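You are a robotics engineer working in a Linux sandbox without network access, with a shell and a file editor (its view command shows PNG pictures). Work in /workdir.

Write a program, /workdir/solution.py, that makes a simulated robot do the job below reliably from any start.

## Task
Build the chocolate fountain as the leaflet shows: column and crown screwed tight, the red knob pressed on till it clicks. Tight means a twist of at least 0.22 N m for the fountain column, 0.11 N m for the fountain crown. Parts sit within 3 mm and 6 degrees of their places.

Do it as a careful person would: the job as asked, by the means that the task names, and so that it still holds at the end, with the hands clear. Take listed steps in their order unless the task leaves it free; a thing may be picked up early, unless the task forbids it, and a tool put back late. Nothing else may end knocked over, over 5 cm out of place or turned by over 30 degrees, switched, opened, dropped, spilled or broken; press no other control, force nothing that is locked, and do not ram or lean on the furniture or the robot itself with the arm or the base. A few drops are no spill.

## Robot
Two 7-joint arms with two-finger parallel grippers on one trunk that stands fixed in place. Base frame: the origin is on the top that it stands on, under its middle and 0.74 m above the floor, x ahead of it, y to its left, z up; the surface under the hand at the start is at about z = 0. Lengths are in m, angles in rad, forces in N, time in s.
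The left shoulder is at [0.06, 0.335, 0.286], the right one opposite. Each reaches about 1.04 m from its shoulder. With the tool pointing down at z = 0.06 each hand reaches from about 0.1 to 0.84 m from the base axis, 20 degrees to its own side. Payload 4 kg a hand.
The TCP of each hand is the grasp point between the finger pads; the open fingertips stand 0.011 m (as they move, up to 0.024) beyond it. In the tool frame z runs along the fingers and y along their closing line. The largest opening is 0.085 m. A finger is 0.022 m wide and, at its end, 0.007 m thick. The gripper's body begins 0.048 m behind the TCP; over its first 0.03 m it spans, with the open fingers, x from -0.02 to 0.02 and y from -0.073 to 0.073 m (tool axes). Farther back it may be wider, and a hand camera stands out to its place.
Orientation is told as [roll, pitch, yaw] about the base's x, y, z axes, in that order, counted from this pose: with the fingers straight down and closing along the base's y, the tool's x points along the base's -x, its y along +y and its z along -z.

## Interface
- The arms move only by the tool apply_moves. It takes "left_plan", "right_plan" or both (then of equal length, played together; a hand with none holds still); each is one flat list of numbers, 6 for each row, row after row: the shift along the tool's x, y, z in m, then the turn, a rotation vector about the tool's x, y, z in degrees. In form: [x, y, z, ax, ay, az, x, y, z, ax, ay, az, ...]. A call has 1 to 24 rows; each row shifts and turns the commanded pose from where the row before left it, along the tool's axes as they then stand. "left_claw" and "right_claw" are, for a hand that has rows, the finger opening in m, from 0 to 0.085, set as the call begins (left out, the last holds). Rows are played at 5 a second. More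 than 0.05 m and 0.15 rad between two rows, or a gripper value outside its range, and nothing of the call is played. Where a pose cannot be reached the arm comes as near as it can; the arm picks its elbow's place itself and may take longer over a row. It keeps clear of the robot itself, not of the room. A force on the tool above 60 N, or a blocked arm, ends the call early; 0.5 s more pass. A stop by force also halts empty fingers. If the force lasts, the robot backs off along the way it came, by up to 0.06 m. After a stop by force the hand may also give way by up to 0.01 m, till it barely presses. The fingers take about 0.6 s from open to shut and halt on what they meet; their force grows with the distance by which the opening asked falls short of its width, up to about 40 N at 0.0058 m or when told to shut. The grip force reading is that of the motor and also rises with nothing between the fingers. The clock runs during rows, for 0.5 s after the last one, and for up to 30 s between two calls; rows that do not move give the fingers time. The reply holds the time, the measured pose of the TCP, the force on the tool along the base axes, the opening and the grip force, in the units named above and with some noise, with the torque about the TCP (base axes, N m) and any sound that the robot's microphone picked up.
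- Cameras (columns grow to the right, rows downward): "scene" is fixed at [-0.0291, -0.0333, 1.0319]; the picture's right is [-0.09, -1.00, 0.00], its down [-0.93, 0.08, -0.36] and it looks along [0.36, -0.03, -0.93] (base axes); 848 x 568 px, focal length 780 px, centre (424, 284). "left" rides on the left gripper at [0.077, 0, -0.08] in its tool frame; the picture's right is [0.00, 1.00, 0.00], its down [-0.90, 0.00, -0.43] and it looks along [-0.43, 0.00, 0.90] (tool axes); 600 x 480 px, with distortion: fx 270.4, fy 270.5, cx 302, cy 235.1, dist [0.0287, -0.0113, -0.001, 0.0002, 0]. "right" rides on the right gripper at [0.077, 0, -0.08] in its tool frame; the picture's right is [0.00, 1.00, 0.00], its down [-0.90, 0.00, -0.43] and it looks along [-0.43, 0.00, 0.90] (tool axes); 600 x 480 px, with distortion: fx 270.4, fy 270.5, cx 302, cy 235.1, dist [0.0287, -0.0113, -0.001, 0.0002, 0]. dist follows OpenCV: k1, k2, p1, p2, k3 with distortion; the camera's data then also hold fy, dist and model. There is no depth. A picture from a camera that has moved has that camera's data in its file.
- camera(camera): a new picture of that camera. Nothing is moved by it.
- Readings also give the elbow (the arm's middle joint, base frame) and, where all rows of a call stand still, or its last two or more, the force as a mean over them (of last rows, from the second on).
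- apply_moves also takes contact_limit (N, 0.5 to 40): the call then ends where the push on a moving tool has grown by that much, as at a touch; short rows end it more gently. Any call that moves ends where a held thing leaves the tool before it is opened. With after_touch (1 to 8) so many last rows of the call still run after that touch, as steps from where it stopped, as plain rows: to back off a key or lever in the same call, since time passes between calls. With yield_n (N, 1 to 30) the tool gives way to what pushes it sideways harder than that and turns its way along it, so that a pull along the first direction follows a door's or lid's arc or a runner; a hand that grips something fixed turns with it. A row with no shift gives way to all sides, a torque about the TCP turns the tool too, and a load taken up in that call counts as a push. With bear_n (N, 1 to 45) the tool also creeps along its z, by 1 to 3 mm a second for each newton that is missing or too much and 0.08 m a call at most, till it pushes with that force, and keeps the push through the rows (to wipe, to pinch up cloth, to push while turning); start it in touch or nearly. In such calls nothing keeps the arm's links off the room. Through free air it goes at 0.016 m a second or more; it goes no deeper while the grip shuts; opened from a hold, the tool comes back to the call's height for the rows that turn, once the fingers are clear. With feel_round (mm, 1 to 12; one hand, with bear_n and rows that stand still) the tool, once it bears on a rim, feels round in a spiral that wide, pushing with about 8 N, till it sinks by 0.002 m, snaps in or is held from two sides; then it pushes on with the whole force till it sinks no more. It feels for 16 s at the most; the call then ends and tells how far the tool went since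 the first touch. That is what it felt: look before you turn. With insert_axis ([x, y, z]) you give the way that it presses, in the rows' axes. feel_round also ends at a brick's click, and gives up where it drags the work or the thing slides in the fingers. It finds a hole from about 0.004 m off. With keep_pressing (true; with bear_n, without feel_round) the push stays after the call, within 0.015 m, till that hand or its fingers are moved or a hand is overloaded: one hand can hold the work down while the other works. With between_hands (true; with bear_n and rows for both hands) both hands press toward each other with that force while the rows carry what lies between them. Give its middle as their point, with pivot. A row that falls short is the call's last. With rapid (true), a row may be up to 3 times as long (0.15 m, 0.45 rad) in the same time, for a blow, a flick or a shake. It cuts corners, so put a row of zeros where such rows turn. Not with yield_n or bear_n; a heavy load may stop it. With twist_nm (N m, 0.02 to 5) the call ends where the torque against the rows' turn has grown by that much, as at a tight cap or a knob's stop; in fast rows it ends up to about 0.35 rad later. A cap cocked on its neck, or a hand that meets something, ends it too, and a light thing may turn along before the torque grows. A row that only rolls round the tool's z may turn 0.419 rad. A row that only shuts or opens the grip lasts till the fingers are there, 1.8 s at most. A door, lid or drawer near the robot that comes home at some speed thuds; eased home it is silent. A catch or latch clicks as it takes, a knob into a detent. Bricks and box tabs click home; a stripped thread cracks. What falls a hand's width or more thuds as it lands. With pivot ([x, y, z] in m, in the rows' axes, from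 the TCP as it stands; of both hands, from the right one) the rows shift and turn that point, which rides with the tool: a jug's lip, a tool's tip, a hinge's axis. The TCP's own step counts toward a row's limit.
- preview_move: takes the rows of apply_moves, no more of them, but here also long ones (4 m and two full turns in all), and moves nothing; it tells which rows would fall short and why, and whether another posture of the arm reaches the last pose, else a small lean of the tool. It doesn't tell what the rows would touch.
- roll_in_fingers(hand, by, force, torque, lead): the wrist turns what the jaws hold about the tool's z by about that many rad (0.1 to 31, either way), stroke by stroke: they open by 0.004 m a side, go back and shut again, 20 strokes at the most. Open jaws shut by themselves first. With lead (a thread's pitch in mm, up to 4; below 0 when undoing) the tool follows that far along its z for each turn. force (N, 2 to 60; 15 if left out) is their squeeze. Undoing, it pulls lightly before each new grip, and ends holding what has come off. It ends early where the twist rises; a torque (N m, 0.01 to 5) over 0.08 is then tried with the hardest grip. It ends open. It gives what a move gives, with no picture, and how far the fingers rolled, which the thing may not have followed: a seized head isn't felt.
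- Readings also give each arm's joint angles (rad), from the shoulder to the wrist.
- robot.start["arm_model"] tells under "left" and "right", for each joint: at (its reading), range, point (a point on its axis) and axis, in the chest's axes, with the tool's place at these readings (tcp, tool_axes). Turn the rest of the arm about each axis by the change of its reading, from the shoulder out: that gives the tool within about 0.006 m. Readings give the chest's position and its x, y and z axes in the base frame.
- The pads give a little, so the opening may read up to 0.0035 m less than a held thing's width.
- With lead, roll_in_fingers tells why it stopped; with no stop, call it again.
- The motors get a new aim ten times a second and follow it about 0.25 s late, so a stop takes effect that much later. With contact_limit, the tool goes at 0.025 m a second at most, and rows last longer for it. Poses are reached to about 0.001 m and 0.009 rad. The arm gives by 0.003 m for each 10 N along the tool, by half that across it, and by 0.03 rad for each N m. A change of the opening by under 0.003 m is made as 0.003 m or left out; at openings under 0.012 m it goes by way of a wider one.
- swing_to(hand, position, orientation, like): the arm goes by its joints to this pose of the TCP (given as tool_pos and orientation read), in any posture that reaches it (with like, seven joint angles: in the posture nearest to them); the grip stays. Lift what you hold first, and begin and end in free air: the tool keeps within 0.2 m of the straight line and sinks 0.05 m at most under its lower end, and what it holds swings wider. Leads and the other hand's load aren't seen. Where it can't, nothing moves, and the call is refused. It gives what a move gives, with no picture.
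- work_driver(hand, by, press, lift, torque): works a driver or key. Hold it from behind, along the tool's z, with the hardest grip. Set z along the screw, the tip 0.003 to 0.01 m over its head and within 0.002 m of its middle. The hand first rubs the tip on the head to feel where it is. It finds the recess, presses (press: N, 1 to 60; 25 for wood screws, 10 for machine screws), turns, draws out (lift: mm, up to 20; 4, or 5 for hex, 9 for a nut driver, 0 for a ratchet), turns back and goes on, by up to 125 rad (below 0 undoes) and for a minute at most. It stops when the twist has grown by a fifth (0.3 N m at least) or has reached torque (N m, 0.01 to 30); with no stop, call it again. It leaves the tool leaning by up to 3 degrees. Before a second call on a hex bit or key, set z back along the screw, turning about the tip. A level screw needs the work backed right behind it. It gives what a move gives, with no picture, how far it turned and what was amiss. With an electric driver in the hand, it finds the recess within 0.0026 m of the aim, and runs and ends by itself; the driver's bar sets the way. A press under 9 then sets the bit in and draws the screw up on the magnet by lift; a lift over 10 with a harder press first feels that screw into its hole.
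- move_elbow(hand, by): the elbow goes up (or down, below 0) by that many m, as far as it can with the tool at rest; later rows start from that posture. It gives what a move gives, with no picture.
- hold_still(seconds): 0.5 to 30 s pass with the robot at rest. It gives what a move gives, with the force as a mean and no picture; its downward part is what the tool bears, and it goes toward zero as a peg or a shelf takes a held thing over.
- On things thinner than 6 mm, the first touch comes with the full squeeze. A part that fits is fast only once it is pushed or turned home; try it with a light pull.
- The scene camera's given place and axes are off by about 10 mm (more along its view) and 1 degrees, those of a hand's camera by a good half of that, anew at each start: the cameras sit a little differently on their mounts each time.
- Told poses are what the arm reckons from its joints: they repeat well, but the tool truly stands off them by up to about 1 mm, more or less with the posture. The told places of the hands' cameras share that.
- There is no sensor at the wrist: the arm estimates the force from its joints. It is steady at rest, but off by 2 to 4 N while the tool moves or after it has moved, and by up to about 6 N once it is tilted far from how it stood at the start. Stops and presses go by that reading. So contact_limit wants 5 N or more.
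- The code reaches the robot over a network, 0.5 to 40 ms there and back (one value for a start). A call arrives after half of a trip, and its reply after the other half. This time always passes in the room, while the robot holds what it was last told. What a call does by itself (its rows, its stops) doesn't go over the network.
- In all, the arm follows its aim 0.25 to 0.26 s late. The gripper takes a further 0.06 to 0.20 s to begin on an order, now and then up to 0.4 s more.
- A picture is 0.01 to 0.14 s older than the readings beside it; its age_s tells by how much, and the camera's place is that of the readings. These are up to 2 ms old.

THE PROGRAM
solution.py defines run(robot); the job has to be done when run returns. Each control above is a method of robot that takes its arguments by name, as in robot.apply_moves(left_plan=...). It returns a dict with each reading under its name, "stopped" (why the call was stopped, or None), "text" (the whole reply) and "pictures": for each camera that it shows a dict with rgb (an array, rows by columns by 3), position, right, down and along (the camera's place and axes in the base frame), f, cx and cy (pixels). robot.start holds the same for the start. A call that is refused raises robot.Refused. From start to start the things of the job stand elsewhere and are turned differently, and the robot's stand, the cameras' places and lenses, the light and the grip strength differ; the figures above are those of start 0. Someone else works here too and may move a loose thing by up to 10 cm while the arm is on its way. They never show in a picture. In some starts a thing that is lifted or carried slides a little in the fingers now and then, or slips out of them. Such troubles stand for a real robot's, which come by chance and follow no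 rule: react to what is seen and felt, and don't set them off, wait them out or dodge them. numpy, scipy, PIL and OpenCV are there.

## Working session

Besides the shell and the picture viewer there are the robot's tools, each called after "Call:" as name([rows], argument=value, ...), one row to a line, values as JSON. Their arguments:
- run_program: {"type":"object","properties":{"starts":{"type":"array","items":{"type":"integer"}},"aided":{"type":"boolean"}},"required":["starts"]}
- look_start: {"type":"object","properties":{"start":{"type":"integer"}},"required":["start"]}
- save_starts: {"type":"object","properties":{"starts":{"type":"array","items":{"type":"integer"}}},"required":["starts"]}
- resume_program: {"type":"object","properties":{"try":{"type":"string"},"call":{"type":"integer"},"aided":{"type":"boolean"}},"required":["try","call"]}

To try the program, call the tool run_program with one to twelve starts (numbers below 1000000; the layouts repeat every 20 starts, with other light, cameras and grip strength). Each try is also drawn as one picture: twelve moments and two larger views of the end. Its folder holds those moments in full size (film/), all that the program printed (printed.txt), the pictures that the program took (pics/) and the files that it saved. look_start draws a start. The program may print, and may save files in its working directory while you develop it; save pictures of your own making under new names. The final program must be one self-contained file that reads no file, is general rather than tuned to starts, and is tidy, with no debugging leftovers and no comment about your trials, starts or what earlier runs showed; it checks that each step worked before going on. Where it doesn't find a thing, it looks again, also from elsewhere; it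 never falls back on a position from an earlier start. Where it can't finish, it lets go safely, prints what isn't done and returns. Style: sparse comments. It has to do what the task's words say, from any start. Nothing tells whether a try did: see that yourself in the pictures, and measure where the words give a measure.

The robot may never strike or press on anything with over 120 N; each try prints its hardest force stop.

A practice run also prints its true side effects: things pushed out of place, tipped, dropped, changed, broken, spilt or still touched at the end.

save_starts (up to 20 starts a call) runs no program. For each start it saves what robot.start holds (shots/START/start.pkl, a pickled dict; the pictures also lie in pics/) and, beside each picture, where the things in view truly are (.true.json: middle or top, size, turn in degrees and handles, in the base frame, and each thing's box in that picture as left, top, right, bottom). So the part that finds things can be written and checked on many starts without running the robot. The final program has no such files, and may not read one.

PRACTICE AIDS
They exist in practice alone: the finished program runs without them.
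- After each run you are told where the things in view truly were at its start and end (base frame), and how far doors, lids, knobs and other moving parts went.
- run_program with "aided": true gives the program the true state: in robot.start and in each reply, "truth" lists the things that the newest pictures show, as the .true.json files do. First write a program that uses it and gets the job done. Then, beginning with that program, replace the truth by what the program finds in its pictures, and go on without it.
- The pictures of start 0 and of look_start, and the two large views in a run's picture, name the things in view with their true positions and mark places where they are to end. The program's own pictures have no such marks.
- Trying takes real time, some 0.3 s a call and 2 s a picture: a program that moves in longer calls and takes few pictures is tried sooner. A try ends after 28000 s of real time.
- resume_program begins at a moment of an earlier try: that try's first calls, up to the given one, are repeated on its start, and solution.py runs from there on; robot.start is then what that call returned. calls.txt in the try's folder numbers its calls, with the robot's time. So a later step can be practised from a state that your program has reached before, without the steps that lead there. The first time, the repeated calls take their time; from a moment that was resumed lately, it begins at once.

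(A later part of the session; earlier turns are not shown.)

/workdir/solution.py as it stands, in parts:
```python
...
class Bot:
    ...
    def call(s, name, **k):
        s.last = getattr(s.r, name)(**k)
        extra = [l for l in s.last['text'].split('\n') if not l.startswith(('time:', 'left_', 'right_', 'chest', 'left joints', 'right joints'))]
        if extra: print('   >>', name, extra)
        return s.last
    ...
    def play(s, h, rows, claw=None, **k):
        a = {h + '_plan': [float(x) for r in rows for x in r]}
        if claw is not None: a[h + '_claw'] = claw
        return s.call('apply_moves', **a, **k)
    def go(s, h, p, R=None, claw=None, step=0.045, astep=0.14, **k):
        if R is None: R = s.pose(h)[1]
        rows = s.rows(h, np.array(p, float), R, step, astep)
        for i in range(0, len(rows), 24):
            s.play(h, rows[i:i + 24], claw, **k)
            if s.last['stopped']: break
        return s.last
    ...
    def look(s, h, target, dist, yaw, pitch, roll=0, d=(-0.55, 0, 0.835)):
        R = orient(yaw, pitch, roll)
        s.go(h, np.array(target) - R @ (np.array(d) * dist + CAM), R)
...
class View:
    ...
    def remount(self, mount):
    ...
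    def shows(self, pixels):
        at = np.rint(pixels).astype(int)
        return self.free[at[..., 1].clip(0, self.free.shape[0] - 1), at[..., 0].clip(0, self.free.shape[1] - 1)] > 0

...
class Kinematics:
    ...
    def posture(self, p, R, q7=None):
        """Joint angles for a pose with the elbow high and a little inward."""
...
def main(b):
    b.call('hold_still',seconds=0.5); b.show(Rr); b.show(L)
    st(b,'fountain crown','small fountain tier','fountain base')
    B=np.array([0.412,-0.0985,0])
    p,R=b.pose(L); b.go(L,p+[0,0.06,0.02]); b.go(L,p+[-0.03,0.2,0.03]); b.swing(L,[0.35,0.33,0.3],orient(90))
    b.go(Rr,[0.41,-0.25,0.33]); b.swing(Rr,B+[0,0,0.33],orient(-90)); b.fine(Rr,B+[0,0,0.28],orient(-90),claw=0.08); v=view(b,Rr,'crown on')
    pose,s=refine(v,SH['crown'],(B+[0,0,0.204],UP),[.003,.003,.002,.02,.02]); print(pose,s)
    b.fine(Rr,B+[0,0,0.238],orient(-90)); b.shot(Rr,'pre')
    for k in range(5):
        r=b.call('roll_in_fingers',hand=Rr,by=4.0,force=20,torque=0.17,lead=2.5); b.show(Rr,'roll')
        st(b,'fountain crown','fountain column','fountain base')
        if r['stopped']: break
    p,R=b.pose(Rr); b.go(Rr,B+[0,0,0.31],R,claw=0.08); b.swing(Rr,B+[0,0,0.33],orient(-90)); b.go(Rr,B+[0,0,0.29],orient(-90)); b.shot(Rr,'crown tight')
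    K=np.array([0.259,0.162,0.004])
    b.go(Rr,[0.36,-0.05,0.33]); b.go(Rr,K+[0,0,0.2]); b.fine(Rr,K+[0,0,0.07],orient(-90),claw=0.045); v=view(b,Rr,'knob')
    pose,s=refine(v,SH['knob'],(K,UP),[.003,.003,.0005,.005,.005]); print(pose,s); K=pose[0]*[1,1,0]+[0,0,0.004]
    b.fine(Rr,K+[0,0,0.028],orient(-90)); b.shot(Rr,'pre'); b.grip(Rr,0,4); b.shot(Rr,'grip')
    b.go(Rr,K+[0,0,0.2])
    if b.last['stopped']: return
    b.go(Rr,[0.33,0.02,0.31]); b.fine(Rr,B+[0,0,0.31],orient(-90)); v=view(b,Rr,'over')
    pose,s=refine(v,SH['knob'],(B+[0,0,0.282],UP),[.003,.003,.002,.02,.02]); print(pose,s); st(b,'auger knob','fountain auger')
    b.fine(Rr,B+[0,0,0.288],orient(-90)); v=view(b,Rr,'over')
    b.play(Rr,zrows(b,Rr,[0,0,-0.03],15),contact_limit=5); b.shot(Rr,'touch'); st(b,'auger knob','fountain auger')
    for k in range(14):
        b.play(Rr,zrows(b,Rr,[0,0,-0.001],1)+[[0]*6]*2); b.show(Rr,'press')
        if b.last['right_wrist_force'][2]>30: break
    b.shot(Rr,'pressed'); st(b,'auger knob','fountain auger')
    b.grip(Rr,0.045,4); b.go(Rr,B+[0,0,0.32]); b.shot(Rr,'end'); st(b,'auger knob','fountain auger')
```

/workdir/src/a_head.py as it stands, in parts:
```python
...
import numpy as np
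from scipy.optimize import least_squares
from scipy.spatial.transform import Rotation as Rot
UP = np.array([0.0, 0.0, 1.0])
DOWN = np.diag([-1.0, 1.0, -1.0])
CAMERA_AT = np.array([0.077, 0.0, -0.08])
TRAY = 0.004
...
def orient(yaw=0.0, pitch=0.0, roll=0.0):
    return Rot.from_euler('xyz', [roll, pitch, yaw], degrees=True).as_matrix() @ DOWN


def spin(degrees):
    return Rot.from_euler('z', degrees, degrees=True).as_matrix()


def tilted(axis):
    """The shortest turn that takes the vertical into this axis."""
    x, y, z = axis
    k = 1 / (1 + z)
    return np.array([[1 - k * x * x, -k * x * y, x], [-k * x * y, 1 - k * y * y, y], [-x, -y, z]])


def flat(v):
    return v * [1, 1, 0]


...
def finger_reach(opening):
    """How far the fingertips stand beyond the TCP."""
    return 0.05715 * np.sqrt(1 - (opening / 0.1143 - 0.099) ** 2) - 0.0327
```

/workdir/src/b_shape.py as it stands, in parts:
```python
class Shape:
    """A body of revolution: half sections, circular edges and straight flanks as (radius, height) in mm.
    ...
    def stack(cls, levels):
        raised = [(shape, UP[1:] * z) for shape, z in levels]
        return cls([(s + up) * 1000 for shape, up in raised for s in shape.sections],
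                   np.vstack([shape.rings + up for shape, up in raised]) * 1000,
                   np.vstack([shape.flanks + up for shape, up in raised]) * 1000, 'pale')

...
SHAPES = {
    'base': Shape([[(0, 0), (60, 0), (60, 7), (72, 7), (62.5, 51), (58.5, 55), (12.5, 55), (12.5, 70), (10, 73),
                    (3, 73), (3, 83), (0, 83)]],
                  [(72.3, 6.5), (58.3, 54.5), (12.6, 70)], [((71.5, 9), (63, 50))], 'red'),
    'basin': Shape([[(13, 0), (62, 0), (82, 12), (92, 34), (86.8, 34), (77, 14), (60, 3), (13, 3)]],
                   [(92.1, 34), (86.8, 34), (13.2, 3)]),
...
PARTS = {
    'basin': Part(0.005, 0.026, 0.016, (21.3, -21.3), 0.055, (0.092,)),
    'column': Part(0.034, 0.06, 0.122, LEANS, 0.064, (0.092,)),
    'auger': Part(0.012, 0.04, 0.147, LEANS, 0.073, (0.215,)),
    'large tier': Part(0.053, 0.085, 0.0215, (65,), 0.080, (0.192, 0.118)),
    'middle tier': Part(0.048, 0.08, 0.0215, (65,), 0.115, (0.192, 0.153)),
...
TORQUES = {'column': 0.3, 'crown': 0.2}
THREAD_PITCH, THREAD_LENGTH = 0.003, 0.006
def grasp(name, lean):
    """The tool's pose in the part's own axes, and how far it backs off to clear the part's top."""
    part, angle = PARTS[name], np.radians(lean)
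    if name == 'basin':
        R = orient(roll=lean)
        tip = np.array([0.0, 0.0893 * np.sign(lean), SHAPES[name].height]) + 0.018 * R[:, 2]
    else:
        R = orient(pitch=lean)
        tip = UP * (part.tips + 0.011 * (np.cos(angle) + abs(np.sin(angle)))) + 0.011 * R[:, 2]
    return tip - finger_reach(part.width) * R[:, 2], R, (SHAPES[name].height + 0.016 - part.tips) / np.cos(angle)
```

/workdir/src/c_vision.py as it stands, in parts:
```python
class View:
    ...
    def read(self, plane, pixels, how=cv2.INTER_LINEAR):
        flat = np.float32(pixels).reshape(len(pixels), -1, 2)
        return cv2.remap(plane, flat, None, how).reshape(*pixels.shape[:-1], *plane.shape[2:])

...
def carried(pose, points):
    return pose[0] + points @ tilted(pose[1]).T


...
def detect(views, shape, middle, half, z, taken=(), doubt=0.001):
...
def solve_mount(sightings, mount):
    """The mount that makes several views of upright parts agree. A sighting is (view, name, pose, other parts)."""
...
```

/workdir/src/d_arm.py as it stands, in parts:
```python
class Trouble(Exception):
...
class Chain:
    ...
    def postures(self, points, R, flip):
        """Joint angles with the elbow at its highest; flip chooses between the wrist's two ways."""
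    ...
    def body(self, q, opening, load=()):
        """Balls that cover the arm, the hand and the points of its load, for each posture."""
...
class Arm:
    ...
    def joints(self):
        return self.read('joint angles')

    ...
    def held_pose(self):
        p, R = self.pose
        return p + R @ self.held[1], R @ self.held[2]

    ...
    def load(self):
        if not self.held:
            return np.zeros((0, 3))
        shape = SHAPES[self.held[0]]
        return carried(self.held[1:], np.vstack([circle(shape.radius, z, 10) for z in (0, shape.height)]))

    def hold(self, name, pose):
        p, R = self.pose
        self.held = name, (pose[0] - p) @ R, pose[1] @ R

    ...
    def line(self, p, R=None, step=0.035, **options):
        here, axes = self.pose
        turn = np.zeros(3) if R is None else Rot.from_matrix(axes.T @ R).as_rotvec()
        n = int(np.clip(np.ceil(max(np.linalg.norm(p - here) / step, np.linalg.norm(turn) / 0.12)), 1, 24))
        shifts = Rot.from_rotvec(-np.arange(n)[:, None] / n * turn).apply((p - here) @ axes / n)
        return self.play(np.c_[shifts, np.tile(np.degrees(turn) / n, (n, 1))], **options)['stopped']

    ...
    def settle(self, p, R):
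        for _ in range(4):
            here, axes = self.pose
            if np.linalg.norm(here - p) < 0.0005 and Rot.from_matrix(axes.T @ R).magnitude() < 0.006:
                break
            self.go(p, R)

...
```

```bash
cd /workdir; sed -i 's/np.array(\[0.0, 0.0893 \* np.sign(lean)/np.array([0.0, -0.0893 * np.sign(lean)/' src/b_shape.py
cat > src/e_cell.py <<'E'
# A way is a run of straight moves at one orientation. It begins above everything that stands on the table.
Way = namedtuple('Way', 'R points bias')
Plan = namedtuple('Plan', 'cost R points posture')


class Cell:
    """Where things stand, and how the arms get about among them. The base's place stands for all built on it."""

    def __init__(self, robot):
        readings = dict(robot.start)
        self.arms = [Arm(robot, side, readings) for side in ('right', 'left')]
        self.places = {}
        self.built = {'base': 0.0}
        self.fixtures = [(np.zeros(3), 0.08, 0.4)]
        self.far, self.left = 0.44, 0.41
        self.rests = {}
        for arm, y in zip(self.arms, (-0.48, 0.31)):
            self.rests[arm] = arm.chain.postures(np.array([[0.25, y, 0.45]]), orient(180), 1)[0]

    def shape(self, name):
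        if name == 'base' and len(self.built) > 1:
            return Shape.stack([(SHAPES[part], z) for part, z in self.built.items()])
        return SHAPES[name]

    def level(self, name):
        return self.places['base'][0] + UP * self.built[name], UP

    def others(self, name):
        """Everything that may hide the named thing."""
        return ([(SHAPES[other], pose) for other, pose in self.places.items() if other not in (name, 'base')]
                + [(SHAPES[part], self.level(part)) for part in self.built
                   if 'base' in self.places and name not in ('base', part)]
                + [(SHAPES[arm.held[0]], arm.held_pose) for arm in self.arms if arm.held and arm.held[0] != name])

    @property
    def ceiling(self):
        return 0.02 + max([0.19] + [foot[2] + shape.height for shape, (foot, _) in self.others(None)])

    def partner(self, arm):
        return self.arms[arm is self.arms[0]]

    def obstacles(self, arm, spare=None, parked=True):
        other = self.partner(arm)
        balls, radii = other.chain.body((self.rests[other] if parked else other.joints)[None], 0.085)
        return self.fixtures + [(foot, shape.radius, foot[2] + shape.height)
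                                for shape, (foot, _) in self.others(spare)], balls[0], radii

    def room(self, balls, radii, obstacles):
        """The least clearance of each posture. Hands keep over the parts' own area, the less so the higher they are."""
        posts, other_balls, other_radii = obstacles
        x, y, z = np.moveaxis(balls, 2, 0)
        room = np.minimum(self.far + np.minimum(0.025 + 0.7 * z, 0.21) - x, self.left - y)
        for foot, radius, top in posts:
            room = np.minimum(room, np.hypot((np.hypot(x - foot[0], y - foot[1]) - radius).clip(0), (z - top).clip(0)))
        apart = cdist(balls.reshape(-1, 3), other_balls) - other_radii - 0.02
        return (np.minimum(room, apart.min(1).reshape(room.shape)) - radii).min(1)

    def plan(self, arm, ways, opening, spare=None):
        """The easiest and clearest of these ways for an arm, or None."""
        obstacles = self.obstacles(arm, spare)
        plans = []
        for R, points, bias in ways:
            dense = np.vstack([np.linspace(a, b, 2 + int(np.linalg.norm(b - a) / 0.04))
                               for a, b in zip(points, points[1:] + points[-1:])])
            for flip in (1, -1):
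                q = arm.chain.postures(dense, R, flip)
                ease = arm.chain.ease(q)
                room = self.room(*arm.chain.body(q, opening), obstacles).min() if ease > 0.08 else 0
                if room > 0.003:
                    cost = bias + 0.15 / ease + 0.02 / room + 0.15 * np.abs(q[0] - arm.joints)[4:] @ [1, 1, 0.3]
                    plans.append(Plan(cost, R, points, q[0]))
        return min(plans, key=lambda plan: plan.cost, default=None)

    def route(self, arm, goal):
        """A posture to pass through, so that the swing to the goal keeps clear and above everything."""
        start, obstacles = arm.joints, self.obstacles(arm, parked=False)
        scatter = np.random.default_rng(0).normal(size=(300, 7)) * [0.4, 0.3, 0.3, 0.4, 0.4, 0.5, 0.8]
        vias = ((start + goal) / 2 + scatter * np.linspace(0, 1.5, 300)[:, None])
        for vias in (vias[:1], vias.clip(arm.chain.limits[:, 0] + 0.1, arm.chain.limits[:, 1] - 0.1)):
            paths = np.concatenate([np.linspace(start, vias, 12, axis=1), np.linspace(vias, goal, 12, axis=1)], 1)
            balls, radii = arm.chain.body(paths.reshape(-1, 7), arm.opening, arm.load)
            room = np.minimum(self.room(balls, radii, obstacles), (balls[..., 2] - radii).min(1) + 0.03 - self.ceiling)
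            room = room.reshape(len(vias), -1)
            if room.min() >= min(0.02, room[0, 0], room[0, -1]) - 0.002:
                return None
        length = np.linalg.norm(vias - start, axis=1) + np.linalg.norm(goal - vias, axis=1)
        best = np.argmin(length + 100 * (0.025 - room).clip(0).sum(1))
        if room[best].min() < min(0.005, room[0, 0], room[0, -1]) - 0.01:
            raise Trouble(f'the {arm.side} arm has no clear way')
        return vias[best]

    def headroom(self, arm, R):
        """The TCP's height at which the hand and its load pass over everything."""
        return self.ceiling - (np.vstack([arm.load, UP * 0.025]) @ R[2]).min().clip(max=-0.025)

    def rise(self, arm):
        p, R = arm.pose
        if p[2] < self.headroom(arm, R) - 0.01:
            arm.go(flat(p) + UP * self.headroom(arm, R), R)

    def swing(self, arm, goal):
        self.rise(arm)
        if np.abs(goal - arm.joints).max() > 0.02:
            via = self.route(arm, goal)
            if via is not None:
                arm.swing(via)
            arm.swing(goal)

    def park(self, arm):
        if not arm.parked:
            self.swing(arm, self.rests[arm])
            arm.parked = True

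    def travel(self, arm, plan):
        if plan is None:
            raise Trouble(f'the {arm.side} arm cannot get there')
        self.park(self.partner(arm))
        arm.parked = False
        self.swing(arm, plan.posture)

    def overlook(self, arm, spot, yaw, height=0.0):
        """A picture from above, with the spot in the clear part of it."""
        ways = []
        for turn, lean in np.ndindex(5, 3):
            R = orient(yaw + 15 * (turn - 2), 15 * (1 - lean))
            z = max(height, self.headroom(arm, R))
            ways.append(Way(R, [aimed(spot, R, R @ [-0.25, 0, 1], z)], 0.3 * abs(turn - 2) + abs(lean - 1)))
        plan = self.plan(arm, ways, arm.opening)
        if plan:
            self.travel(arm, plan)
            return arm.look()
        return None


def aimed(spot, R, ray, z):
    """The TCP's place at height z from which the camera sees a spot along a ray."""
    eye = R @ CAMERA_AT
    return spot - ray * (spot[2] - z - eye[2]) / ray[2] - eye
E
sed -i 's/^from scipy.optimize import least_squares/from scipy.optimize import least_squares\nfrom scipy.spatial.distance import cdist/' src/a_head.py
cat > src/f_sight.py <<'E'
AREA_MIDDLE, AREA_HALF = np.array([0.33, -0.05, 0.0]), (0.24, 0.56)
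SEEN = 0.42


class Sight:
    """Keeps the cell's places up to date from the hand cameras."""

    def __init__(self, cell):
        self.cell = cell

    def survey(self):
        """Finds all parts, and from them how each camera really sits on its hand."""
        cell = self.cell
        views = {arm: self.circle_base(arm) for arm in cell.arms}
        for name in ['base', *PARTS]:
            pose, score = detect(sum(views.values(), []), SHAPES[name], AREA_MIDDLE, AREA_HALF, floor(name),
                                 cell.others(name))
            if score > SEEN:
                cell.places[name] = pose
        for arm in cell.arms:
            sightings = []
            for view in views[arm]:
                for name, place in cell.places.items():
                    if view.shows(carried(place, SHAPES[name].inside)).mean() > 0.8:
                        pose, score = fit([view], SHAPES[name], place, (0.002, 0.001, 0.002), cell.others(name))
                        if score > SEEN:
                            sightings.append((view, name, pose, cell.others(name)))
            if len(sightings) > 6:
                arm.mount = solve_mount(sightings, arm.mount)[0]
        for name in ['base', *PARTS]:
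            if name not in cell.places:
                self.search(name)
        edges = np.max([foot + SHAPES[name].radius for name, (foot, _) in cell.places.items()], 0)
        cell.far, cell.left = max(cell.far, edges[0]), max(cell.left, edges[1] + 0.16)
        cell.fixtures.append((cell.places['auger'][0], 0.02, 0.036))

    def circle_base(self, arm):
        """Pictures of the base from all round, which give a first measure of the camera's mount."""
        cell, side = self.cell, np.sign(arm.chain.shoulder[1])
        for _ in range(3):
            spot, views, sightings = AREA_MIDDLE, [], []
            for yaw, aside, height in ((0, 0.2, 0.3), (60, 0, 0.24), (120, 0, 0.34), (180, 0.2, 0.3), (270, 0, 0.26)):
                view = cell.overlook(arm, spot + [0, side * aside, 0], side * yaw, height)
                if view:
                    views.append(view)
                    pose, score = detect([view], SHAPES['base'], AREA_MIDDLE, AREA_HALF, 0.0, doubt=0.007)
                    if score > SEEN:
                        sightings.append((view, 'base', pose, ()))
            if len(sightings) >= 3:
                mount, misfit = solve_mount(sightings, arm.mount)
                if misfit < 0.6 and np.abs(mount).max() < 0.04:
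                    arm.mount = mount
                    for view in views:
                        view.remount(mount)
                    return views
        raise Trouble('the base was not found')

    def locate(self, view, name):
        """Measures a standing thing anew, also if it was moved a little way; tells whether it was seen."""
        cell = self.cell
        shape, others, place = cell.shape(name), cell.others(name), cell.places[name]
        tilt = 0.02 if name == 'auger' or place[1][2] < 0.999 else 0.004
        pose, score = fit([view], shape, place, (0.003, 0.001, tilt), others)
        if score < SEEN + 0.1:
            found = detect([view], shape, place[0], (0.13, 0.13), floor(name), others, 0.002)
            pose, score = max((pose, score), found, key=lambda entry: entry[1])
        if score > SEEN:
            cell.places[name] = pose
        return score > SEEN

    def search(self, name):
        """Looks for a thing where it last stood, then all over the table."""
        cell = self.cell
        shape = cell.shape(name)
        spots = [flat(cell.places[name][0])] if name in cell.places else []
        spots += [AREA_MIDDLE + [0, y, 0] for y in (0.0, 0.28, -0.3)]
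        carrier = [arm for arm in cell.arms if arm.held]
        for yaw in (90, 180, 270):
            for spot in spots:
                arm = (carrier or [cell.arms[int(spot[1] > 0)]])[0]
                view = cell.overlook(arm, spot, yaw * np.sign(arm.chain.shoulder[1]), 0.3)
                if view:
                    pose, score = detect([view], shape, spot, (0.3, 0.3), floor(name), cell.others(name), 0.002)
                    if score > SEEN:
                        cell.places[name] = pose
                        return
        raise Trouble(f'the {name} was not found')

    def in_hand(self, arm, view):
        """Measures how the held part lies in the fingers."""
        name = arm.held[0]
        pivot = float(-arm.held[1] @ arm.held[2])
        for spread in ((0.002, 0.002, 0.02), (0.006, 0.006, 0.1)):
            pose, score = fit([view], SHAPES[name], arm.held_pose, spread, self.cell.others(name), pivot)
            if score > SEEN:
                arm.hold(name, pose)
                return True
        return False

    def seat(self, view, name):
        """The point of the fountain's axis, at the table's height, that the named part has to be lined up with."""
        cell = self.cell
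        if name in ('basin', 'column'):
            return flat(cell.places['base'][0])
        mate = 'auger' if name == 'knob' else 'column'
        spread = (0.0015, 0.0007, 0.015 if mate == 'auger' else 0.002)
        pose, score = fit([view], SHAPES[mate], cell.level(mate), spread, cell.others(mate), 0.1)
        return flat(carried(pose, UP * SHAPES[mate].height) if score > SEEN else cell.places['base'][0])


def floor(name):
    return {'base': 0.0, 'auger': 0.007}.get(name, TRAY)
E
cat > src/g_job.py <<'E'
class Job:
    def __init__(self, robot):
        self.cell = Cell(robot)
        self.sight = Sight(self.cell)
        self.arm = self.cell.arms[0]
        self.steps = []
        for name in PARTS:
            self.steps.append((f'put on the {name}', self.put_on, name))
            if name in TORQUES:
                self.steps.append((f'screw the {name} tight', self.screw, name))
        self.steps.append(('press the knob home', self.press, 'knob'))

    def build(self):
        self.sight.survey()
        while self.steps:
            task, step, name = self.steps[0]
            for attempt in range(6):
                try:
                    step(name)
                    break
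                except Trouble as trouble:
                    print(f'While trying to {task}: {trouble}.')
                    if attempt == 5:
                        raise
                    self.back_off()
            self.steps.pop(0)
        self.cell.park(self.arm)

    def back_off(self):
        arm = self.arm
        p, R = arm.pose
        if not arm.held and p[2] < self.cell.ceiling:
            arm.grip(0.085 if arm.opening > 0.03 else 0.03)
            arm.line(p - 0.04 * R[:, 2])
        self.cell.rise(arm)

    def pick_ways(self, arm, name, lean):
        foot, axis = self.cell.places[name]
        grip, hand, back = grasp(name, lean)
        for azimuth in range(0, 360, 15):
            frame = tilted(axis) @ spin(azimuth)
            p, R = foot + frame @ grip, frame @ hand
            hover = p - back * R[:, 2]
            lifted = flat(p - foot) + flat(foot) + UP * (self.cell.ceiling + grip[2])
            yield Way(R, [flat(hover) + UP * max(hover[2], self.cell.headroom(arm, R)), hover, p, lifted],
                      abs(lean) / 60)

    def place_ways(self, name, foot, axis, hand):
        """Ways onto the fountain for a part that lies so in the axes of a hand turned so."""
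        cell = self.cell
        base = flat(cell.places['base'][0])
        top = base + UP * cell.shape('base').height
        back = grasp(name, PARTS[name].leans[0])[2]
        for azimuth in range(0, 360, 15):
            R = spin(azimuth) @ tilted(hand @ axis).T @ hand
            over, seated = (base + UP * z - R @ foot for z in (cell.ceiling, PARTS[name].rest))
            ray = R[:, 2] - UP * max(0, 0.65 + R[2, 2])
            clear = seated - back * R[:, 2]
            yield Way(R, [aimed(top, R, ray, over[2]), over, seated, clear, flat(clear) + UP * (top[2] + 0.06)], 0)

    def choose_grasp(self, name):
        """The arm and the way of taking a part that also let it be put on."""
        options = []
        for arm in self.cell.arms:
            for lean in PARTS[name].leans:
                grip, hand, _ = grasp(name, lean)
                take = self.cell.plan(arm, self.pick_ways(arm, name, lean), PARTS[name].opening, name)
                put = take and self.cell.plan(arm, self.place_ways(name, -grip @ hand, UP @ hand, hand),
                                              PARTS[name].opening, 'base')
                if put:
                    options.append((take.cost + put.cost + 0.3 * (arm is not self.arm), arm, lean, take))
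        if not options:
            raise Trouble(f'there is no way to take the {name}')
        return min(options, key=lambda option: option[0])[1:]

    def pick(self, name):
        cell, part = self.cell, PARTS[name]
        arm, lean, plan = self.choose_grasp(name)
        self.arm, R = arm, plan.R
        cell.travel(arm, plan)
        arm.grip(part.opening)
        foot, axis = cell.places[name]
        grip, pivot = plan.points[2] - foot, grasp(name, lean)[0][2]
        aim = plan.points[2]
        arm.go(plan.points[1], R)
        for stage in ('hover', 'grip'):
            if not self.sight.locate(arm.look(), name):
                self.back_off()
                self.sight.search(name)
                raise Trouble(f'the {name} was not where it had been seen')
            now = cell.places[name]
            shift = now[0] + grip + pivot * (now[1] - axis) - aim
            if np.linalg.norm(shift) > (0.015 if stage == 'hover' else 0.004):
                raise Trouble(f'the {name} has been moved')
            aim = aim + shift
            if stage == 'hover':
                arm.settle(aim + plan.points[1] - plan.points[2], R)
                arm.go(aim, R, step=0.01, contact_limit=8)
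        arm.settle(aim, R)
        arm.grip(0.0)
        if not part.width - 0.0035 < arm.opening < part.width + 0.004:
            raise Trouble(f'the fingers did not close on the {name}')
        arm.hold(name, cell.places.pop(name))
        try:
            arm.go(arm.pose[0] + UP * 0.035, R, step=0.01)
            self.sight.in_hand(arm, arm.look())
            cell.rise(arm)
        except Trouble:
            if not arm.held:
                cell.places[name] = now
            raise

    def put_on(self, name):
        if not self.arm.held:
            if name not in self.cell.places:
                self.sight.search(name)
            self.pick(name)
        cell, arm, part = self.cell, self.arm, PARTS[name]
        plan = cell.plan(arm, self.place_ways(name, *arm.held[1:], arm.pose[1]), part.opening, 'base')
        cell.travel(arm, plan)
        expected = cell.places['base'][0]
        view = arm.look()
        self.sight.in_hand(arm, view)
        if not self.sight.locate(view, 'base'):
            self.sight.search('base')
            raise Trouble('the base was not where it had been seen')
        if np.linalg.norm(cell.places['base'][0] - expected) > 0.02:
            raise Trouble('the base has been moved')
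        seat = self.sight.seat(view, name)
        self.line_up(seat + UP * cell.ceiling)
        for height in part.sights:
            self.lower(seat, height, touch=height < cell.shape('base').height)
            view = arm.look()
            self.sight.in_hand(arm, view)
            seat = self.sight.seat(view, name)
            self.line_up(seat + UP * arm.held_pose[0][2])
        self.insert(name, seat)
        self.release(name)

    def line_up(self, foot):
        """Brings the held part upright with its foot to this point."""
        arm = self.arm
        R = tilted(arm.held_pose[1]).T @ arm.pose[1]
        arm.settle(foot - R @ arm.held[1], R)

    def lower(self, seat, height, touch=True):
        """Lowers the held part along the axis; tells whether it met something."""
        arm = self.arm
        if not touch:
            arm.go(arm.pose[0] + seat + UP * height - arm.held_pose[0])
            return False
        while arm.held_pose[0][2] > height + 0.001:
            foot = arm.held_pose[0]
            if arm.line(arm.pose[0] + seat + UP * max(height, foot[2] - 0.05) - foot, step=0.004, contact_limit=6):
                return True
            if arm.held_pose[0][2] > foot[2] - 0.0005:
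                break
        return False

    def insert(self, name, seat):
        arm, rest = self.arm, PARTS[name].rest
        for attempt in range(3):
            self.lower(seat, rest - 0.004)
            if arm.held_pose[0][2] < rest + 0.002:
                return
        arm.play(np.zeros((5, 6)), bear_n=10, feel_round=4, insert_axis=(-arm.pose[1][2]).tolist())
        self.lower(flat(arm.held_pose[0]), rest - 0.004)
        if arm.held_pose[0][2] > rest + 0.002:
            raise Trouble(f'the {name} did not go down to its seat')

    def release(self, name):
        cell, arm, part = self.cell, self.arm, PARTS[name]
        p, R = arm.pose
        arm.held = None
        arm.play(np.vstack([np.r_[0.001 * R[2], 0, 0, 0], np.zeros((3, 6))]), part.opening)
        arm.go(p - grasp(name, part.leans[0])[2] * R[:, 2], R, step=0.015)
        cell.built[name] = part.rest
        pose, score = fit([arm.look()], SHAPES[name], cell.level(name), (0.002, 0.003, 0.03), cell.others(name))
        if score < SEEN or np.linalg.norm(pose[0] - cell.level(name)[0]) > 0.004 or pose[1][2] < np.cos(0.08):
            del cell.built[name]
            if score > SEEN:
                cell.places[name] = pose
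            raise Trouble(f'the {name} does not sit right')

    def come_over(self, name, grip_height, opening, wound=False):
        """Brings a hand straight above a part of the fountain, and tells where that part's top is."""
        cell = self.cell
        base = flat(cell.places['base'][0])
        hover = base + UP * (cell.shape('base').height + 0.04)
        options = []
        for arm in cell.arms:
            ways = [Way(orient(yaw), [hover + UP * 0.02, base + UP * grip_height], 0) for yaw in range(0, 360, 15)]
            if wound:
                ways = [way for way in ways
                        if -2.6 < arm.chain.postures(hover[None], way.R, 1)[0, 6] * arm.chain.signs[6] < -2.1]
            plan = cell.plan(arm, ways, opening, 'base')
            if plan:
                options.append((plan.cost + (arm is not self.arm), arm, plan))
        if not options:
            raise Trouble(f'no hand reaches the {name}')
        _, arm, plan = min(options, key=lambda option: option[0])
        self.arm = arm
        cell.travel(arm, plan)
        arm.go(hover, plan.R, claw=opening)
        view = arm.look()
        if not self.sight.locate(view, 'base'):
            self.sight.search('base')
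        if np.linalg.norm(flat(cell.places['base'][0]) - base) > 0.015:
            raise Trouble('the fountain has been moved')
        pose, score = fit([view], SHAPES[name], cell.level(name), (0.0015, 0.002, 0.01), cell.others(name))
        if score < SEEN:
            raise Trouble(f'the {name} was not seen on the fountain')
        return carried(pose, UP * SHAPES[name].height), plan.R

    def screw(self, name):
        cell, part = self.cell, PARTS[name]
        height = cell.built[name] + grasp(name, 0)[0][2]
        top, R = self.come_over(name, height, part.opening, wound=True)
        arm = self.arm
        arm.settle(flat(top) + UP * arm.pose[0][2], R)
        arm.go(flat(top) + UP * height, R, step=0.01, contact_limit=8)
        arm.settle(flat(top) + UP * height, R)
        turned, wound = 0.0, arm.joints[6]
        while turned < 25:
            reply = arm.call('roll_in_fingers', hand=arm.side, by=4.2, force=25, torque=TORQUES[name],
                             lead=THREAD_PITCH * 1000)
            turned += reply['fingers rolled']
            if reply['stopped']:
                break
            back = np.degrees(abs(arm.joints[6] - wound))
            arm.play(np.tile([0, 0, 0, 0, 0, -back / 14], (14, 1)), part.opening)
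            arm.settle(flat(top) + UP * (height - min(THREAD_LENGTH, turned * THREAD_PITCH / (2 * np.pi))), R)
        arm.grip(part.opening)
        arm.go(flat(top) + UP * (top[2] + 0.04))
        cell.built[name] = part.rest - THREAD_LENGTH
        if not reply['stopped']:
            raise Trouble(f'the {name} did not come tight')

    def press(self, name):
        cell = self.cell
        top, R = self.come_over(name, cell.shape('base').height + 0.02, PARTS[name].opening)
        arm = self.arm
        arm.grip(0.0)
        touch = top + UP * finger_reach(0.0)
        arm.settle(touch + UP * 0.006, R)
        heard = ''
        if not arm.line(touch - UP * 0.006, step=0.002, contact_limit=6):
            raise Trouble(f'the fingers did not meet the {name}')
        for force in (20, 32, 45):
            heard += arm.play(np.zeros((8, 6)), bear_n=force)['text']
            if 'snap' in heard or 'click' in heard:
                break
        arm.go(touch + UP * 0.02, R)
        if 'snap' not in heard and 'click' not in heard:
            raise Trouble(f'the {name} did not click')


def run(robot):
    job = Job(robot)
    try:
        job.build()
        print('The fountain is built.')
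    except Trouble as trouble:
        print(f'Stopped: {trouble}. Not done: {", ".join(task for task, _, _ in job.steps)}.')
E
cat > build.sh <<'E'
#!/bin/bash
# build.sh [dev] : joins src/ into solution.py
cd /workdir
python3 - "$@" <<'P'
import glob,sys
t='\n\n\n'.join(open(f).read().strip('\n') for f in sorted(glob.glob('src/*.py')))+'\n'
open('clean.py','w').write(t)
for extra in sys.argv[1:]: t+='\n\n'+open(extra+'.py').read()
open('solution.py','w').write(t)
P
E
chmod +x build.sh; ./build.sh
cat > tp.py <<'E'
import pickle,time,sys,types
exec(open('clean.py').read())
np.set_printoptions(precision=3,suppress=True,linewidth=200)
TRUTH=pickle.load(open('truth.pkl','rb'))
LONG={'base':'fountain base','basin':'fountain basin','column':'fountain column','auger':'fountain auger','large tier':'large fountain tier','middle tier':'middle fountain tier','small tier':'small fountain tier','crown':'fountain crown','knob':'auger knob'}
def setup(s):
    job=Job(types.SimpleNamespace(start=pickle.load(open(f'shots/{s}/start.pkl','rb')))); cell=job.cell
    for n,l in LONG.items():
        cell.places[n]=np.r_[TRUTH[s][l]['centre'][:2],floor(n)],UP
    edges=np.max([foot + SHAPES[name].radius for name, (foot, _) in cell.places.items()], 0)
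    cell.far, cell.left = max(cell.far, edges[0]), max(cell.left, edges[1] + 0.16)
    cell.fixtures.append((cell.places['auger'][0], 0.02, 0.036))
    for a in cell.arms: a.readings[a.side+'_joint angles']=cell.rests[a]
    return job
if __name__=='__main__':
  for s in range(20):
    job=setup(s); cell=job.cell; out=[]; t=time.time()
    for n in PARTS:
        try:
            arm,lean,take=job.choose_grasp(n); grip,hand,_=grasp(n,lean); job.arm=arm
            put=cell.plan(arm,job.place_ways(n,-grip@hand,UP@hand,hand),PARTS[n].opening,'base')
            yaw=lambda R:np.degrees(Rot.from_matrix(R@DOWN).as_euler('xyz')[2])
            out.append(f'{n[:3]} {arm.side[0]}{lean:.0f} {yaw(take.R):.0f}>{yaw(put.R):.0f} {take.cost:.1f}/{put.cost:.1f}')
        except Trouble as e: out.append(n+' NONE')
        del cell.places[n]; cell.built[n]=PARTS[n].rest
    print(s,' | '.join(out),'%.1f'%(time.time()-t))
  print(cell.rests.values())
E
python3 tp.py
```

```text
0 bas l-21 -45>105 1.2/0.6 | col l0 150>105 0.8/0.7 | aug r0 -165>-105 0.8/0.5 | lar r65 -90>-75 3.1/1.1 | mid r65 -60>-75 4.2/1.1 | sma r65 -120>-90 2.6/0.9 | cro l-20 135>0 1.5/0.6 | kno l-20 150>0 1.2/0.6 1.8
1 bas l-21 -45>120 1.2/0.7 | col l0 -165>120 0.7/0.5 | aug l0 150>135 0.7/0.6 | lar l65 60>60 2.3/1.1 | mid r65 -60>-75 3.8/1.3 | sma r65 -105>-75 2.8/0.9 | cro l-35 -150>-120 1.5/0.6 | kno l-20 150>-120 1.3/0.5 1.7Traceback (most recent call last):
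  File "/workdir/tp.py", line 17, in <module>
    job=setup(s); cell=job.cell; out=[]; t=time.time()
  File "/workdir/tp.py", line 9, in setup
    cell.places[n]=np.r_[TRUTH[s][l]['centre'][:2],floor(n)],UP
                         ~~~~~~~~^^^
KeyError: 'fountain crown'
```

```bash
cd /workdir; python3 - <<'E'
s=open('tp.py').read()
s=s.replace("""        cell.places[n]=np.r_[TRUTH[s][l]['centre'][:2],floor(n)],UP
""","""        if l in TRUTH[s]: xy=TRUTH[s][l]['centre'][:2]
        else:
            ref='fountain basin' if 'tier' not in n else 'middle fountain tier'
            xy=np.array(TRUTH[s][ref]['centre'][:2])+TRUTH[0][l]['centre'][:2]-np.array(TRUTH[0][ref]['centre'][:2])
        cell.places[n]=np.r_[xy,floor(n)],UP
""")
s=s.replace("{take.cost:.1f}/{put.cost:.1f}')","{er(cell,arm,take,n,n)}')")
s=s.replace("if __name__","""def er(cell,arm,plan,n,spare):
    dense=np.vstack([np.linspace(a,b,6) for a,b in zip(plan.points,plan.points[1:])])
    q=arm.chain.postures(dense,plan.R,np.sign(plan.posture[5]))
    return 'e%.2f r%.0f%s'%(arm.chain.ease(q),1000*cell.room(*arm.chain.body(q,PARTS[n].opening),cell.obstacles(arm,spare)).min(),'F'*int(q[0,5]<0))
if __name__""")
open('tp.py','w').write(s)
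E
python3 tp.py
```

```text
0 bas l-21 -45>105 e0.57 r47 | col l0 150>105 e0.52 r54 | aug r0 -165>-105 e0.33 r94 | lar r65 -90>-75 e0.12 r38 | mid r65 -60>-75 e0.14 r19F | sma r65 -120>-90 e0.31 r221F | cro l-20 135>0 e0.24 r44 | kno l-20 150>0 e0.41 r47 3.0
1 bas l-21 -45>120 e0.56 r47 | col l0 -165>120 e0.55 r75 | aug l0 150>135 e0.44 r78 | lar l65 60>60 e0.59 r31 | mid r65 -60>-75 e0.22 r19F | sma r65 -105>-75 e0.24 r239F | cro l-35 -150>-120 e0.34 r45 | kno l-20 150>-120 e0.32 r47 3.0
2 bas l-21 -45>150 e0.56 r47 | col l0 165>135 e0.58 r70 | aug l0 150>135 e0.35 r79 | lar l65 75>60 e0.44 r38 | mid r65 -45>-60 e0.19 r20F | sma l65 45>60 e0.66 r37 | cro l-35 -150>-135 e0.32 r49 | kno l-35 180>-120 e0.33 r40 2.8
3 bas l-21 -45>135 e0.54 r47 | col l0 165>135 e0.49 r75 | aug l0 165>135 e0.27 r106 | lar l65 60>75 e0.58 r31 | mid r65 -45>-75 e0.25 r25F | sma l65 30>75 e0.41 r38 | cro l-35 -150>-120 e0.32 r45 | kno l-35 180>-120 e0.31 r39 2.4
4 bas l-21 -45>150 e0.53 r47 | col l0 165>105 e0.53 r75 | aug l0 150>120 e0.44 r78 | lar l65 60>60 e0.51 r41 | mid l65 30>60 e0.35 r17 | sma r65 -120>-75 e0.25 r239F | cro l-20 150>-120 e0.25 r37 | kno l-20 165>-120 e0.37 r49 2.6
5 bas l-21 -45>105 e0.56 r47 | col l0 150>135 e0.50 r65 | aug r0 -150>-120 e0.33 r92 | lar r65 60>-75 e0.11 r39 | mid l65 90>75 e0.29 r33F | sma r65 -135>-90 e0.29 r238F | cro l-20 135>0 e0.28 r45 | kno l-20 165>0 e0.45 r49 2.2
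6 bas l-21 -45>-120 e0.53 r47 | col l0 165>105 e0.52 r75 | aug l0 150>120 e0.28 r85 | lar l65 75>60 e0.38 r43 | mid r65 -60>-60 e0.31 r20F | sma l65 45>60 e0.60 r72 | cro l-35 -150>-135 e0.31 r45 | kno l-35 180>-135 e0.33 r40 1.4
7 bas l-21 -45>-90 e0.56 r47 | col l0 165>105 e0.58 r75 | aug l0 150>105 e0.35 r97 | lar l65 75>60 e0.46 r40 | mid r65 -60>-60 e0.27 r19F | sma l65 45>60 e0.66 r31 | cro l-35 -150>-135 e0.31 r45 | kno l-35 180>-135 e0.33 r39 1.6
8 bas r-21 -135>-120 e0.64 r15 | col r0 -165>-135 e0.46 r70 | aug r0 0>-105 e0.37 r80 | lar l65 75>60 e0.60 r25 | mid r65 -60>-60 e0.16 r19F | sma r65 -135>-75 e0.26 r231F | cro l-35 135>-135 e0.29 r35 | kno l-20 135>-120 e0.27 r47 1.8
9 bas l-21 -45>120 e0.53 r47 | col l0 165>135 e0.54 r67 | aug l0 165>135 e0.44 r90 | lar r65 -90>-75 e0.12 r35 | mid l65 90>75 e0.21 r20F | sma r65 -120>-75 e0.28 r236F | cro l-35 -150>-120 e0.33 r44 | kno l-20 150>-105 e0.34 r47 1.7
10 bas l-21 -60>105 e0.50 r32 | col l0 -135>135 e0.48 r52 | aug r0 -90>-120 e0.39 r83 | lar r65 75>-75 e0.18 r37 | mid r65 -120>-75 e0.12 r13F | sma r65 -135>-90 e0.33 r229F | cro r-35 135>-45 e0.61 r38 | kno r0 -15>-120 e0.46 r54 1.9
11 bas l-21 -45>135 e0.56 r47 | col l0 -150>90 e0.58 r64 | aug l0 165>135 e0.35 r87 | lar l65 60>75 e0.71 r15 | mid r65 -60>-75 e0.28 r19F | sma r65 -105>-75 e0.24 r234F | cro l-35 -150>-120 e0.31 r45 | kno l-35 180>-120 e0.33 r39 1.6
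12 bas l-21 -45>120 e0.56 r48 | col l0 165>135 e0.58 r75 | aug l0 165>135 e0.35 r101 | lar l65 60>60 e0.73 r28 | mid r65 -60>-75 e0.28 r20F | sma r65 -90>-75 e0.22 r233F | cro l-35 -150>-120 e0.31 r45 | kno l-35 180>-120 e0.33 r39 1.6
13 bas l-21 -45>-120 e0.56 r47 | col l0 165>105 e0.55 r75 | aug l0 150>105 e0.33 r83 | lar l65 60>60 e0.73 r34 | mid r65 -60>-60 e0.27 r20F | sma l65 45>60 e0.67 r51 | cro l-35 -150>-135 e0.30 r45 | kno l-35 180>-135 e0.33 r39 1.5
14 bas l-21 -45>120 e0.58 r47 | col l0 135>105 e0.58 r53 | aug l0 180>135 e0.40 r104 | lar r65 105>-75 e0.26 r32F | mid l65 90>75 e0.30 r59F | sma r65 -135>-75 e0.28 r234F | cro l-35 -150>-105 e0.30 r48 | kno l-20 150>-105 e0.21 r47 1.6
15 bas l-21 -45>135 e0.53 r47 | col l0 -165>135 e0.52 r74 | aug l0 165>135 e0.29 r93 | lar l65 60>75 e0.62 r18 | mid r65 -60>-75 e0.34 r19F | sma r65 -75>-75 e0.25 r209F | cro l-35 -150>-120 e0.31 r45 | kno l-35 180>-120 e0.33 r39 1.4
16 bas l-21 -45>120 e0.53 r47 | col l0 165>135 e0.53 r72 | aug l0 165>135 e0.44 r93 | lar r65 -120>-75 e0.38 r30F | mid r65 -75>-75 e0.26 r20F | sma r65 -120>-75 e0.26 r234F | cro l-20 150>-105 e0.25 r37 | kno l-20 165>-105 e0.37 r49 1.8
17 bas l-21 -45>120 e0.53 r47 | col l0 165>120 e0.53 r75 | aug l0 150>135 e0.44 r91 | lar l65 60>60 e0.55 r40 | mid r65 -60>-75 e0.20 r19F | sma r65 -120>-75 e0.28 r236F | cro l-20 150>-120 e0.25 r37 | kno l-20 165>-120 e0.37 r49 1.8
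18 bas l-21 -45>120 e0.53 r47 | col l0 -150>90 e0.53 r54 | aug l0 165>135 e0.44 r70 | lar r65 -90>-75 e0.14 r39 | mid r65 -60>-75 e0.16 r19F | sma r65 -120>-75 e0.27 r226F | cro l-20 150>15 e0.25 r37 | kno l-20 165>15 e0.37 r49 1.8
19 bas l-21 -45>120 e0.53 r47 | col l0 -165>135 e0.53 r75 | aug l0 150>135 e0.44 r77 | lar l65 75>60 e0.69 r19 | mid r65 -60>-75 e0.17 r19F | sma r65 -120>-75 e0.26 r233F | cro l-20 150>-120 e0.25 r37 | kno l-20 165>-105 e0.37 r49 1.7
dict_values([array([-0.669, -0.16 ,  0.   ,  1.545, -0.   ,  1.757,  0.669]), array([ 0.105, -0.278, -0.   ,  1.628,  0.   ,  1.792, -0.106])])
```

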